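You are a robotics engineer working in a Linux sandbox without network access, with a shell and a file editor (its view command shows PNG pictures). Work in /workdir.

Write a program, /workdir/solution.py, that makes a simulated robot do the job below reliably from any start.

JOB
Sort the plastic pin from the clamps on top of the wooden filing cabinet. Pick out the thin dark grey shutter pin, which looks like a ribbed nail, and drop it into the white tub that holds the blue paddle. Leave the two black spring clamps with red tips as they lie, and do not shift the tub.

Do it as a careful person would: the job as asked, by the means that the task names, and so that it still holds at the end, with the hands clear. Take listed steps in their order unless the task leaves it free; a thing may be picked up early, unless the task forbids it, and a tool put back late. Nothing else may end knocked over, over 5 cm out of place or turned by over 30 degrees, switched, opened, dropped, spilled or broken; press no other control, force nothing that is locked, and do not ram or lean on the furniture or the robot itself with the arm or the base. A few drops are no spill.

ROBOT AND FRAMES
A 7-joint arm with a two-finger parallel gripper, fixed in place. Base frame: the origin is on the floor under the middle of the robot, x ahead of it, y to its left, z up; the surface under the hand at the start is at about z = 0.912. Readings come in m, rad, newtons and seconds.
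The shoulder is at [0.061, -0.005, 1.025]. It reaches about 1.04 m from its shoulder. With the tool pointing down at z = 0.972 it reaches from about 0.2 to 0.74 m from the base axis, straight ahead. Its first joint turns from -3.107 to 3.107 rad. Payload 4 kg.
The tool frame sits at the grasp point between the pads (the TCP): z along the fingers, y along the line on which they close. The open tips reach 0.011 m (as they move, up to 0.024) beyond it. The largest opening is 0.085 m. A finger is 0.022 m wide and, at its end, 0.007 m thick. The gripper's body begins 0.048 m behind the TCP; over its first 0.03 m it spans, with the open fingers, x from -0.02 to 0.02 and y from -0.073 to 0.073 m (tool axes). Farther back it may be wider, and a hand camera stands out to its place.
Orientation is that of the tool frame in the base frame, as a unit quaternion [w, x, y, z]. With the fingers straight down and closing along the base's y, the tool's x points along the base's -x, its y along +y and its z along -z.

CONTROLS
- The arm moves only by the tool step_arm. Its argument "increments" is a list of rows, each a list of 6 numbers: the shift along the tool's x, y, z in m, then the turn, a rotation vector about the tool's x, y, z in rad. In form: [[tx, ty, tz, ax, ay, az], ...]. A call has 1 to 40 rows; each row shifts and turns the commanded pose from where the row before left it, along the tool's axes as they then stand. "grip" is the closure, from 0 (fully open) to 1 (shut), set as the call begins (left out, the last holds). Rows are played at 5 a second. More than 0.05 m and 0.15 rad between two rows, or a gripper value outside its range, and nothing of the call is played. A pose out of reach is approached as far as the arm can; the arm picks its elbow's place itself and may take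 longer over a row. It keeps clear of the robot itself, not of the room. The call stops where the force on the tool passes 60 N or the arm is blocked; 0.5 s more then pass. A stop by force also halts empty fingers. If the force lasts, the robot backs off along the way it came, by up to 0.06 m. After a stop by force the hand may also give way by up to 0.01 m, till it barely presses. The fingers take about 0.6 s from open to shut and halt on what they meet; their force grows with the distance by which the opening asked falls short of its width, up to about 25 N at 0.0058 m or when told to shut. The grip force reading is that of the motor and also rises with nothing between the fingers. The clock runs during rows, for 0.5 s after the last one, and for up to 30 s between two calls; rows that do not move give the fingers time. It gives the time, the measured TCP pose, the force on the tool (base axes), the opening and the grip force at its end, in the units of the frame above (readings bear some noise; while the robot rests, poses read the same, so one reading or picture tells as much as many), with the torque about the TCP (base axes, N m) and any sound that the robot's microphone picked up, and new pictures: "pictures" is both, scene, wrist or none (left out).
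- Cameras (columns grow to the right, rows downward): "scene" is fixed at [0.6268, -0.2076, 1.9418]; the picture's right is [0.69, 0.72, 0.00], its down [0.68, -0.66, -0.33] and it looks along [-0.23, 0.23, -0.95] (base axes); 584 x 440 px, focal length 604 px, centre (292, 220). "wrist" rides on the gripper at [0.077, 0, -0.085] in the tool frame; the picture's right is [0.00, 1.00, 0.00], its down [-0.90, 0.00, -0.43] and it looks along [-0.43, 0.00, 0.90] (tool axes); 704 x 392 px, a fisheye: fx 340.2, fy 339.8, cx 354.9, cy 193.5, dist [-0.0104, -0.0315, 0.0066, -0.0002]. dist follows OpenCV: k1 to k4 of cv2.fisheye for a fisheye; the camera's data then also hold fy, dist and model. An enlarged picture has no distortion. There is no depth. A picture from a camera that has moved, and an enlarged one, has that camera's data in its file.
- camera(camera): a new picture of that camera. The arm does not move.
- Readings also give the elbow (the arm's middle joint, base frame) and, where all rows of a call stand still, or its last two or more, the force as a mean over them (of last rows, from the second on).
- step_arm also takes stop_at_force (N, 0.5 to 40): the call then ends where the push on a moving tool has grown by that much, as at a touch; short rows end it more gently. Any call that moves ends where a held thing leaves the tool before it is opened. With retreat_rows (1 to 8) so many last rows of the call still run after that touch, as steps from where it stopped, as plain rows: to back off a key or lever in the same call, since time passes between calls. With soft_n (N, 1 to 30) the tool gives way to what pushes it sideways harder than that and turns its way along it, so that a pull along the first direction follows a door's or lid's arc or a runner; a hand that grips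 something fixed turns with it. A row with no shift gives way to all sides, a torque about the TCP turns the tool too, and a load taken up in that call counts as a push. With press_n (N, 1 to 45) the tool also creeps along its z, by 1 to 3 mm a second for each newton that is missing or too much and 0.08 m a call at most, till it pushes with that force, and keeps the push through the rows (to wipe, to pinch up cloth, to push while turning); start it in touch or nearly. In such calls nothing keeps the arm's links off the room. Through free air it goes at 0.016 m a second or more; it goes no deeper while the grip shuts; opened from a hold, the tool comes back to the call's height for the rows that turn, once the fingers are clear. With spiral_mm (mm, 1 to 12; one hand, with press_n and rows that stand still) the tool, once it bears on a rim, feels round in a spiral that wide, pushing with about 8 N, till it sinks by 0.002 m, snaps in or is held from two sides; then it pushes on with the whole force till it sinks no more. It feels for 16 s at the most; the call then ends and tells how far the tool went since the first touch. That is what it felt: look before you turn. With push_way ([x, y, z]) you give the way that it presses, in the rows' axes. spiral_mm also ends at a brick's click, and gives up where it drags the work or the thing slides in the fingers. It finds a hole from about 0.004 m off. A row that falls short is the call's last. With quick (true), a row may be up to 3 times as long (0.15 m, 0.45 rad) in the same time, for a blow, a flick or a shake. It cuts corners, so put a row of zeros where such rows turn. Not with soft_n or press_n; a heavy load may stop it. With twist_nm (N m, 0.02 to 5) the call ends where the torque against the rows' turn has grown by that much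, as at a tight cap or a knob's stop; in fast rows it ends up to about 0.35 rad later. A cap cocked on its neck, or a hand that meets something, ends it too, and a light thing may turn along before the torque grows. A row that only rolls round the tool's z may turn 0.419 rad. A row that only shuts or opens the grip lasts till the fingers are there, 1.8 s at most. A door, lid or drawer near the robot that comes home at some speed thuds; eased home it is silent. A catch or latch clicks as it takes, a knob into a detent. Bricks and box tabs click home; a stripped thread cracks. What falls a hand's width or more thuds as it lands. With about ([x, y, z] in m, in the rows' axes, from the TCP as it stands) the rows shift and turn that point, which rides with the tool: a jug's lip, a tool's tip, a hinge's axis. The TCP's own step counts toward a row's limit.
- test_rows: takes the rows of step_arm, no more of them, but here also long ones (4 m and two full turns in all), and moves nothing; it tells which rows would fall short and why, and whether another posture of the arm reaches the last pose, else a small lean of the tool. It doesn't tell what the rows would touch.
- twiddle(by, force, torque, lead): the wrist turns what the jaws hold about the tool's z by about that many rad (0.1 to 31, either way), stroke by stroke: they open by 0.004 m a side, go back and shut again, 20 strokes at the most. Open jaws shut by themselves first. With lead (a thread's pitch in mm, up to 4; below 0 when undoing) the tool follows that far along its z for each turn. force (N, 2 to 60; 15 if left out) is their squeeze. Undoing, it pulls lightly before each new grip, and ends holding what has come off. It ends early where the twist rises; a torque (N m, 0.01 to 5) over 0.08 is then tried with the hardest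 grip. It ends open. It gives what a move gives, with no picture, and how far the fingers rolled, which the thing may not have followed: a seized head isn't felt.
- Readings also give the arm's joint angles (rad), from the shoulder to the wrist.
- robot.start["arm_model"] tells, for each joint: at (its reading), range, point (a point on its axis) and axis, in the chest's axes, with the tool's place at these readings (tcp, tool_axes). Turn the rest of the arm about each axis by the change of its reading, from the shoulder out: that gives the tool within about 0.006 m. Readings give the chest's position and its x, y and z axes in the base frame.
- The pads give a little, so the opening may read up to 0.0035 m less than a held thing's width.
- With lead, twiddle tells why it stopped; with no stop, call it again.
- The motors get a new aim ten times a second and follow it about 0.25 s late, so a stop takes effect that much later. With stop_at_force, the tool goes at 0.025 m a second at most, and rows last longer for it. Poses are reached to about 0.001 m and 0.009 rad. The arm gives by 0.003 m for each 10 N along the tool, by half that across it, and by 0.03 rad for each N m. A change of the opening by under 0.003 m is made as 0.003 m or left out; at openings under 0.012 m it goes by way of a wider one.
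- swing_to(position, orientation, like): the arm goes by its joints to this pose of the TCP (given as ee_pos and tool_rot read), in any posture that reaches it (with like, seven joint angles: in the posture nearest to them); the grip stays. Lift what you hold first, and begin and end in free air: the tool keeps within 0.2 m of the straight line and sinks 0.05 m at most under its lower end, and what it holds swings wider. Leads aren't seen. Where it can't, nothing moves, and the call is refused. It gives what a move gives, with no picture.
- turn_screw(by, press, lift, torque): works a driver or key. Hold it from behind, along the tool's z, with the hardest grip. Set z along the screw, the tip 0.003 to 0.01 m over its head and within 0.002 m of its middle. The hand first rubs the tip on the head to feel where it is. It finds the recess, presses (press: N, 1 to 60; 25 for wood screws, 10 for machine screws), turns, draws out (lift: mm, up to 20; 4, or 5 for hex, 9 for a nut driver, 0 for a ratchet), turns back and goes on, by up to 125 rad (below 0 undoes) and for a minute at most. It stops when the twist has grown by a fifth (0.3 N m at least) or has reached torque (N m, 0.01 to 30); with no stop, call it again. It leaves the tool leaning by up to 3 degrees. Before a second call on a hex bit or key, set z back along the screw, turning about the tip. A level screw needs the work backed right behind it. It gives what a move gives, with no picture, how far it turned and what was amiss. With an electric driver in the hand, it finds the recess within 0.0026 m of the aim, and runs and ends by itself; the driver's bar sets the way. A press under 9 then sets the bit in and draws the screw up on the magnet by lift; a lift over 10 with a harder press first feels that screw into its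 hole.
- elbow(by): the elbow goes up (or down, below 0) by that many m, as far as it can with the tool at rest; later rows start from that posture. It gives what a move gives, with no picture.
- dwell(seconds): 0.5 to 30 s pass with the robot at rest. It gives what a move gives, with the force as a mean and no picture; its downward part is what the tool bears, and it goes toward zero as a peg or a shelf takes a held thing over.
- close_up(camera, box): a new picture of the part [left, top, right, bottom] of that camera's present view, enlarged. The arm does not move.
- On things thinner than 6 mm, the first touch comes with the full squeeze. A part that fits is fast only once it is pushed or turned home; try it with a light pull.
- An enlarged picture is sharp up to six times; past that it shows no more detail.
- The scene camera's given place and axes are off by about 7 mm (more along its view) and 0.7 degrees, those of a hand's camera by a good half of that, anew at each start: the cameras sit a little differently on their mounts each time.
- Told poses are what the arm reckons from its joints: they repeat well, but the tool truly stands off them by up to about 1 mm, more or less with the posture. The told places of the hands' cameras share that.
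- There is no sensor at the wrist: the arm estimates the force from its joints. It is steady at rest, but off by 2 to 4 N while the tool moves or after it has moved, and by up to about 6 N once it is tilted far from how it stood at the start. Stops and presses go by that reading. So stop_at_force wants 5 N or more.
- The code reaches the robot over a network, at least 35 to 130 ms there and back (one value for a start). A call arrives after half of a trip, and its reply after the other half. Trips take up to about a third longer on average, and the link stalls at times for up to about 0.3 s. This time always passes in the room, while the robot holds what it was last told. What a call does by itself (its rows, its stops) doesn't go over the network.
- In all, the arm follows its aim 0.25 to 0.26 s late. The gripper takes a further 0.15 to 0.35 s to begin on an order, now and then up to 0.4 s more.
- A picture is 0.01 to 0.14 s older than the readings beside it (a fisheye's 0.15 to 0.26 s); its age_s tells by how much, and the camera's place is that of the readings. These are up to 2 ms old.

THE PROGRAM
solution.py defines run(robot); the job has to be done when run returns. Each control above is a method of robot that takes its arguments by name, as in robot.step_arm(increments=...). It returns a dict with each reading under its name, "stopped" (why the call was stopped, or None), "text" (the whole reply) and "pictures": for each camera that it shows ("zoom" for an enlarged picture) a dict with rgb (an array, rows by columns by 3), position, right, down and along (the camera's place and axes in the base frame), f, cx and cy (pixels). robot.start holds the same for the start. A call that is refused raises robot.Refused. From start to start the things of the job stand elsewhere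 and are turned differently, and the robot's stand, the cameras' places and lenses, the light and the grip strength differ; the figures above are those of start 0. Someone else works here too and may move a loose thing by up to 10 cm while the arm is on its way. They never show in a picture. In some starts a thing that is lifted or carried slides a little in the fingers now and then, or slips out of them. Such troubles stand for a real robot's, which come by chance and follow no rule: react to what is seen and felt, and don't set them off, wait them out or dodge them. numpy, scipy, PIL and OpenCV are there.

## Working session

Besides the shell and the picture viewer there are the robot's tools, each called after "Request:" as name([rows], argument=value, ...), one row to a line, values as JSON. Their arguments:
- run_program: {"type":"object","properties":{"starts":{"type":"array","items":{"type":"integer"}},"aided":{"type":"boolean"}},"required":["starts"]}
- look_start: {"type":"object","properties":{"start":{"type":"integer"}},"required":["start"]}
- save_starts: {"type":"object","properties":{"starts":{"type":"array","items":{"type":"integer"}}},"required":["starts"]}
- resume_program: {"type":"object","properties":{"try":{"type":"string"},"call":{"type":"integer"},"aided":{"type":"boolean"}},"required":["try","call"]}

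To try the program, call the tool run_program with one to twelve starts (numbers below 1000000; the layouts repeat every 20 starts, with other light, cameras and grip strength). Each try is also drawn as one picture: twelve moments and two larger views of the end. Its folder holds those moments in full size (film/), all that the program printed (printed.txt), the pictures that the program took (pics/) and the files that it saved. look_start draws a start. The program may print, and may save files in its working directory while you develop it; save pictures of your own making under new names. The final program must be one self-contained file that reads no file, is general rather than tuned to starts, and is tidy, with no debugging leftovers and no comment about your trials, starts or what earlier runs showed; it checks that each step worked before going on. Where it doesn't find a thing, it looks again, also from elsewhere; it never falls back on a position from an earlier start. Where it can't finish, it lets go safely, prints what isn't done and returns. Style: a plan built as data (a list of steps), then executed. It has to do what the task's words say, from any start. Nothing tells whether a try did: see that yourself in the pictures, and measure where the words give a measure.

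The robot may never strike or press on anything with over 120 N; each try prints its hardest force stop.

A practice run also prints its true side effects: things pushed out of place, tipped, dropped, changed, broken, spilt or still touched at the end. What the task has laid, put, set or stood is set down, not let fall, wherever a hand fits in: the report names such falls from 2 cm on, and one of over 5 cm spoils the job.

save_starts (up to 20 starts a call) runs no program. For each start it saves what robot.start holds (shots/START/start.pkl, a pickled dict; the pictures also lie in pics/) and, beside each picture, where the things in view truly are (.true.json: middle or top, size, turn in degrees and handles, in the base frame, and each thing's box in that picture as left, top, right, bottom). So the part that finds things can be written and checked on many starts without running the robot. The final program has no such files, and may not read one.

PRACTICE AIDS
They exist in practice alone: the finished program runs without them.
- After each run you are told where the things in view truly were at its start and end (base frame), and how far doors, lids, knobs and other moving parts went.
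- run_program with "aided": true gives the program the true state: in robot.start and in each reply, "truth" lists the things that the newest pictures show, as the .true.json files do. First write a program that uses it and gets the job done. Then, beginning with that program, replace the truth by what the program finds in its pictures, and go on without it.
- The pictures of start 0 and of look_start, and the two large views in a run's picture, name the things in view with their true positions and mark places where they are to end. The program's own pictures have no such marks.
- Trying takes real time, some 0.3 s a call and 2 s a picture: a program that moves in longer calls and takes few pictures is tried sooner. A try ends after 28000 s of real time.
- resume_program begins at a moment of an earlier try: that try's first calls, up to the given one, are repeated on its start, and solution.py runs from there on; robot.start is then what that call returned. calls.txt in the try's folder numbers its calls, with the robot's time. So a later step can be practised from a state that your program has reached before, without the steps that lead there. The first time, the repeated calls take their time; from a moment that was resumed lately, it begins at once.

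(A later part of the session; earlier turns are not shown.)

Request:
run_program(starts=[512,513,514,515,516,517,518,519], aided=false)

```text
start 512: the program ran to its end; ended at 46 s after 28 calls; force stops 0; side effects: none; picture: runs/017_start512/film.png
truly, at the start (base frame, m): mangled pin middle [0.636, -0.051, 0.918], turned 145.0 degrees; old compound tub middle [0.417, -0.205, 0.975], turned -155.0 degrees; spring clamp middle [0.743, 0.008, 0.925], turned -32.0 degrees; spring clamp middle [0.645, -0.213, 0.924], turned -29.0 degrees
truly, at the end (base frame, m): mangled pin middle [0.436, -0.179, 0.929], turned 47.0 degrees; old compound tub middle [0.417, -0.205, 0.975], turned -155.0 degrees; spring clamp middle [0.743, 0.008, 0.925], turned -32.0 degrees; spring clamp middle [0.645, -0.213, 0.924], turned -29.0 degrees; plastic paint paddle middle [0.395, -0.227, 1.002], turned 134.0 degrees; cordless drill middle [0.322, -0.293, 1.023], turned 140.0 degrees; cordless drill middle [0.275, -0.41, 1.023], turned 127.0 degrees; tape measure middle [0.637, -0.353, 0.945], turned 135.0 degrees
Done: the pin is in the tub.

start 513: the program ran to its end; ended at 45 s after 28 calls; force stops 0; side effects: none; picture: runs/017_start513/film.png
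truly, at the start (base frame, m): mangled pin middle [0.633, -0.045, 0.918], turned 135.0 degrees; old compound tub middle [0.417, -0.205, 0.975], turned -155.0 degrees; spring clamp middle [0.694, 0.049, 0.925], turned 161.0 degrees; spring clamp middle [0.663, -0.205, 0.924], turned -10.0 degrees; cordless drill middle [0.322, -0.293, 1.023], turned 140.0 degrees; cordless drill middle [0.275, -0.41, 1.023], turned 127.0 degrees; plastic paint paddle middle [0.396, -0.227, 1.002], turned 134.0 degrees
truly, at the end (base frame, m): mangled pin middle [0.443, -0.186, 0.929], turned 47.0 degrees; old compound tub middle [0.417, -0.205, 0.975], turned -155.0 degrees; spring clamp middle [0.694, 0.049, 0.925], turned 161.0 degrees; spring clamp middle [0.663, -0.205, 0.924], turned -10.0 degrees; plastic paint paddle middle [0.395, -0.227, 1.002], turned 134.0 degrees; cordless drill middle [0.322, -0.293, 1.023], turned 140.0 degrees; cordless drill middle [0.275, -0.41, 1.023], turned 127.0 degrees; tape measure middle [0.637, -0.353, 0.945], turned 135.0 degrees
Done: the pin is in the tub.

start 514: the program ran to its end; ended at 47 s after 28 calls; force stops 0; side effects: none; picture: runs/017_start514/film.png
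truly, at the start (base frame, m): mangled pin middle [0.597, -0.009, 0.918], turned 135.0 degrees; old compound tub middle [0.382, -0.17, 0.975], turned -155.0 degrees; spring clamp middle [0.882, -0.103, 0.925], turned -118.0 degrees; spring clamp middle [0.611, -0.17, 0.924], turned 53.0 degrees; plastic paint paddle middle [0.36, -0.191, 1.002], turned 134.0 degrees
truly, at the end (base frame, m): mangled pin middle [0.407, -0.15, 0.929], turned 49.0 degrees; old compound tub middle [0.382, -0.17, 0.975], turned -155.0 degrees; spring clamp middle [0.882, -0.103, 0.925], turned -118.0 degrees; spring clamp middle [0.611, -0.17, 0.924], turned 53.0 degrees; plastic paint paddle middle [0.36, -0.191, 1.002], turned 134.0 degrees; cordless drill middle [0.286, -0.257, 1.023], turned 140.0 degrees; cordless drill middle [0.24, -0.375, 1.023], turned 127.0 degrees; tape measure middle [0.601, -0.318, 0.945], turned 135.0 degrees
Done: the pin is in the tub.

start 515: the program ran to its end; ended at 46 s after 28 calls; force stops 0; side effects: none; picture: runs/017_start515/film.png
truly, at the start (base frame, m): mangled pin middle [0.633, -0.045, 0.918], turned 135.0 degrees; old compound tub middle [0.417, -0.205, 0.975], turned -155.0 degrees; spring clamp middle [0.789, 0.108, 0.925], turned 5.0 degrees; spring clamp middle [0.565, 0.006, 0.924], turned -118.0 degrees; plastic paint paddle middle [0.396, -0.227, 1.002], turned 134.0 degrees; cordless drill middle [0.322, -0.293, 1.023], turned 140.0 degrees; cordless drill middle [0.275, -0.41, 1.023], turned 127.0 degrees
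truly, at the end (base frame, m): mangled pin middle [0.435, -0.179, 0.929], turned -142.0 degrees; old compound tub middle [0.417, -0.205, 0.975], turned -155.0 degrees; spring clamp middle [0.789, 0.108, 0.925], turned 5.0 degrees; spring clamp middle [0.565, 0.006, 0.924], turned -118.0 degrees; plastic paint paddle middle [0.395, -0.227, 1.002], turned 134.0 degrees; cordless drill middle [0.322, -0.293, 1.023], turned 140.0 degrees; cordless drill middle [0.275, -0.41, 1.023], turned 127.0 degrees; tape measure middle [0.637, -0.353, 0.945], turned 135.0 degrees
Done: the pin is in the tub.

start 516: the program ran to its end; ended at 46 s after 28 calls; force stops 0; side effects: none; picture: runs/017_start516/film.png
truly, at the start (base frame, m): mangled pin middle [0.633, -0.045, 0.918], turned 135.0 degrees; old compound tub middle [0.417, -0.205, 0.975], turned -155.0 degrees; spring clamp middle [0.834, -0.145, 0.925], turned 46.0 degrees; spring clamp middle [0.669, 0.062, 0.924], turned 118.0 degrees; cordless drill middle [0.322, -0.293, 1.023], turned 140.0 degrees; plastic paint paddle middle [0.396, -0.227, 1.002], turned 134.0 degrees; cordless drill middle [0.275, -0.41, 1.023], turned 127.0 degrees
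truly, at the end (base frame, m): mangled pin middle [0.439, -0.183, 0.929], turned 42.0 degrees; old compound tub middle [0.417, -0.205, 0.975], turned -155.0 degrees; spring clamp middle [0.834, -0.145, 0.925], turned 46.0 degrees; spring clamp middle [0.669, 0.062, 0.924], turned 118.0 degrees; plastic paint paddle middle [0.395, -0.227, 1.002], turned 134.0 degrees; cordless drill middle [0.322, -0.293, 1.023], turned 140.0 degrees; cordless drill middle [0.275, -0.41, 1.023], turned 127.0 degrees; tape measure middle [0.637, -0.353, 0.945], turned 135.0 degrees
Done: the pin is in the tub.

start 517: the program ran to its end; ended at 46 s after 28 calls; force stops 0; side effects: none; picture: runs/017_start517/film.png
truly, at the start (base frame, m): mangled pin middle [0.633, 0.026, 0.918], turned 135.0 degrees; old compound tub middle [0.417, -0.134, 0.975], turned -155.0 degrees; spring clamp middle [0.764, 0.283, 0.925], turned 15.0 degrees; spring clamp middle [0.507, -0.045, 0.924], turned -45.0 degrees; cordless drill middle [0.322, -0.222, 1.023], turned 140.0 degrees; plastic paint paddle middle [0.396, -0.156, 1.002], turned 134.0 degrees; cordless drill middle [0.275, -0.339, 1.023], turned 127.0 degrees
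truly, at the end (base frame, m): mangled pin middle [0.439, -0.112, 0.929], turned 34.0 degrees; old compound tub middle [0.417, -0.134, 0.975], turned -155.0 degrees; spring clamp middle [0.764, 0.283, 0.925], turned 15.0 degrees; spring clamp middle [0.507, -0.045, 0.924], turned -45.0 degrees; plastic paint paddle middle [0.395, -0.156, 1.002], turned 134.0 degrees; cordless drill middle [0.322, -0.222, 1.023], turned 140.0 degrees; cordless drill middle [0.275, -0.339, 1.023], turned 127.0 degrees; tape measure middle [0.637, -0.283, 0.945], turned 135.0 degrees
Done: the pin is in the tub.

start 518: the program ran to its end; ended at 47 s after 28 calls; force stops 0; side effects: none; picture: runs/017_start518/film.png
truly, at the start (base frame, m): mangled pin middle [0.597, -0.009, 0.918], turned 135.0 degrees; old compound tub middle [0.382, -0.17, 0.975], turned -155.0 degrees; spring clamp middle [0.767, -0.08, 0.925], turned 123.0 degrees; spring clamp middle [0.655, -0.21, 0.924], turned -95.0 degrees; plastic paint paddle middle [0.36, -0.191, 1.002], turned 134.0 degrees; cordless drill middle [0.286, -0.257, 1.023], turned 140.0 degrees; cordless drill middle [0.24, -0.375, 1.023], turned 127.0 degrees
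truly, at the end (base frame, m): mangled pin middle [0.399, -0.143, 0.929], turned 73.0 degrees; old compound tub middle [0.382, -0.17, 0.975], turned -155.0 degrees; spring clamp middle [0.767, -0.08, 0.925], turned 123.0 degrees; spring clamp middle [0.655, -0.21, 0.924], turned -95.0 degrees; plastic paint paddle middle [0.36, -0.191, 1.002], turned 135.0 degrees; cordless drill middle [0.286, -0.257, 1.023], turned 140.0 degrees; cordless drill middle [0.24, -0.375, 1.023], turned 127.0 degrees; tape measure middle [0.601, -0.318, 0.945], turned 135.0 degrees
Done: the pin is in the tub.

start 519: the program ran to its end; ended at 46 s after 28 calls; force stops 0; side effects: none; picture: runs/017_start519/film.png
truly, at the start (base frame, m): mangled pin middle [0.633, -0.045, 0.918], turned 135.0 degrees; old compound tub middle [0.417, -0.205, 0.975], turned -155.0 degrees; spring clamp middle [0.785, 0.036, 0.925], turned 11.0 degrees; spring clamp middle [0.479, -0.015, 0.924], turned 47.0 degrees; plastic paint paddle middle [0.396, -0.227, 1.002], turned 134.0 degrees; cordless drill middle [0.322, -0.293, 1.023], turned 140.0 degrees
truly, at the end (base frame, m): mangled pin middle [0.439, -0.182, 0.929], turned -137.0 degrees; old compound tub middle [0.417, -0.205, 0.975], turned -155.0 degrees; spring clamp middle [0.785, 0.036, 0.925], turned 11.0 degrees; spring clamp middle [0.479, -0.015, 0.924], turned 47.0 degrees; plastic paint paddle middle [0.395, -0.227, 1.002], turned 134.0 degrees; cordless drill middle [0.322, -0.293, 1.023], turned 140.0 degrees; cordless drill middle [0.275, -0.41, 1.023], turned 127.0 degrees; tape measure middle [0.637, -0.353, 0.945], turned 135.0 degrees
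Done: the pin is in the tub.
```

View /workdir/runs/016_start510/film.png

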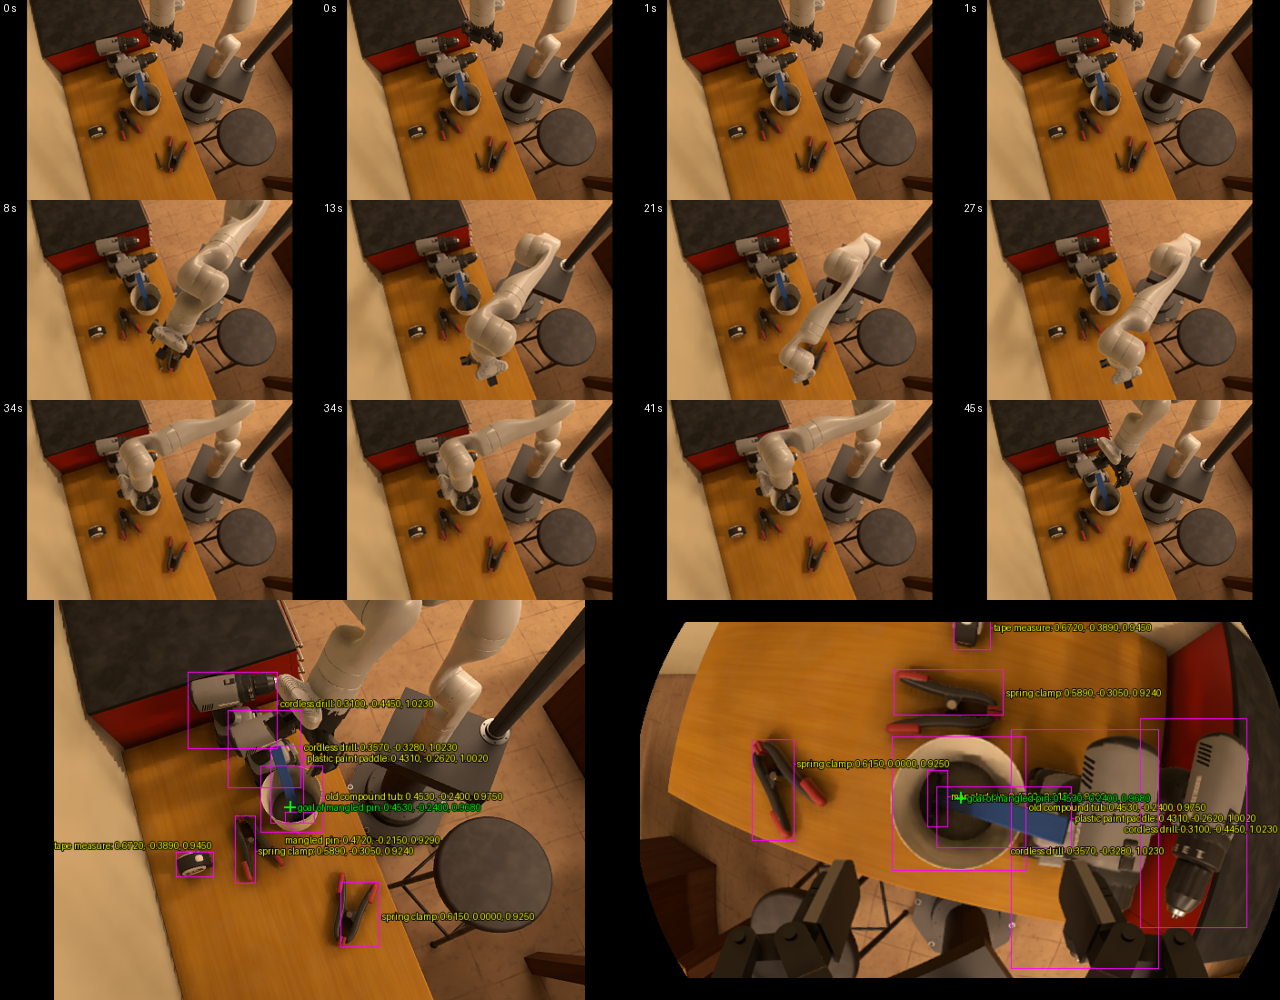

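```bash
cd /workdir && ls runs/017_start519/pics | tail -6; cat runs/01[67]_start5*/printed.txt | sort | uniq -c; python3 - <<'E'
import glob
from PIL import Image, ImageDraw
dirs=sorted(glob.glob('runs/016_start5*')+glob.glob('runs/017_start5*'))
S=250
sheet=Image.new('RGB',(5*S,4*S))
for i,d in enumerate(dirs):
    p=sorted(glob.glob(d+'/pics/*.png'))[-1]
    im=Image.open(p).convert('RGB').resize((S,S))
    ImageDraw.Draw(im).text((4,4),d[-3:],fill=(0,255,0))
    sheet.paste(im,((i%5)*S,(i//5)*S))
sheet.save('dev/final_closeups.png')
print(len(dirs),p)
E
cmp dev/main.py solution.py && echo same; grep -nE "open\(|pickle|truth|import os" solution.py
```

```text
023_wrist.json
023_wrist.png
033_wrist.json
033_wrist.png
034_zoom.json
034_zoom.png
     20 Done: the pin is in the tub.
20 runs/017_start519/pics/034_zoom.png
same
```

View /workdir/dev/final_closeups.png

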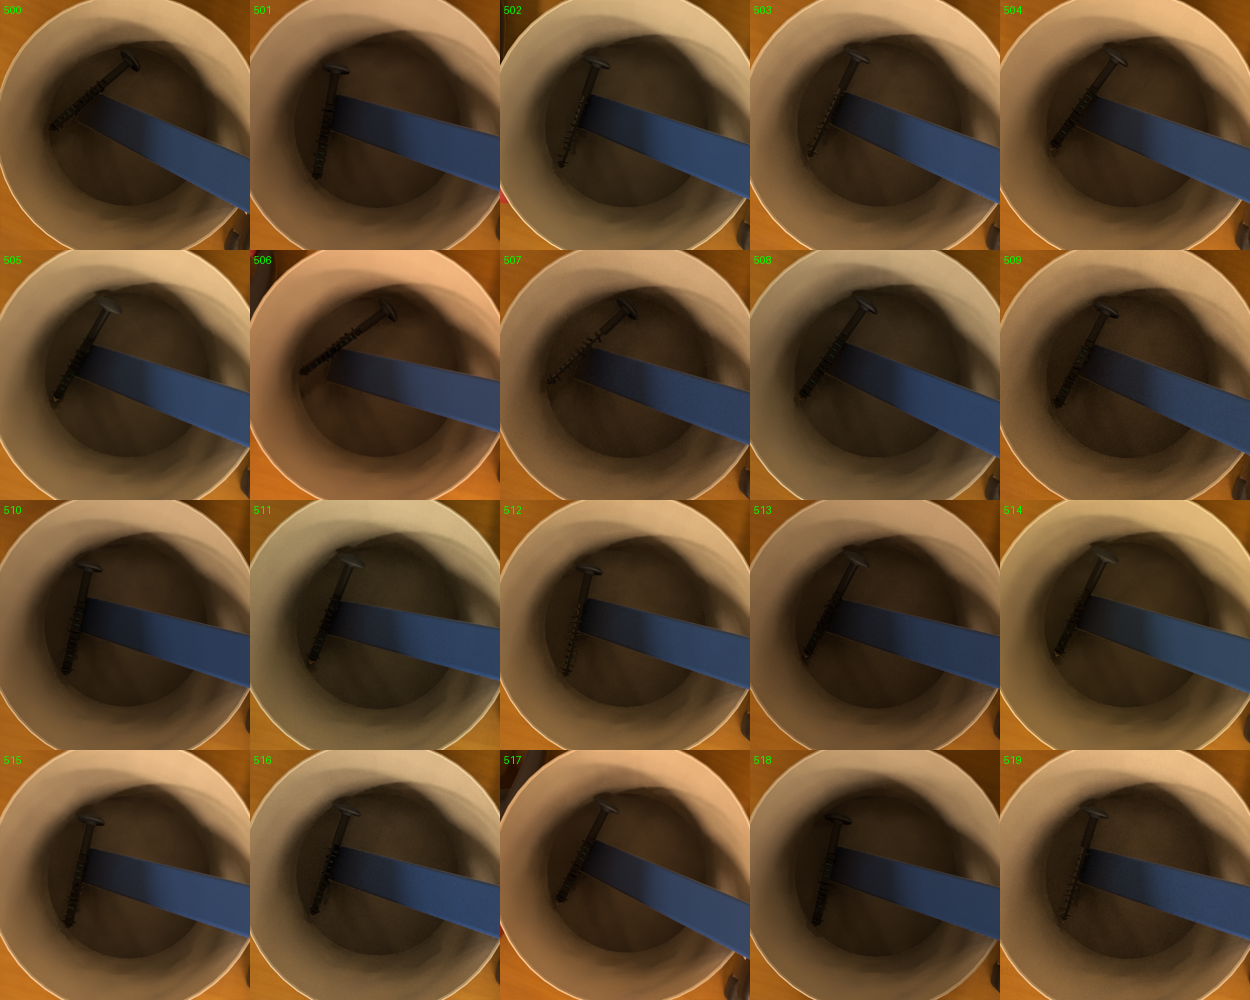

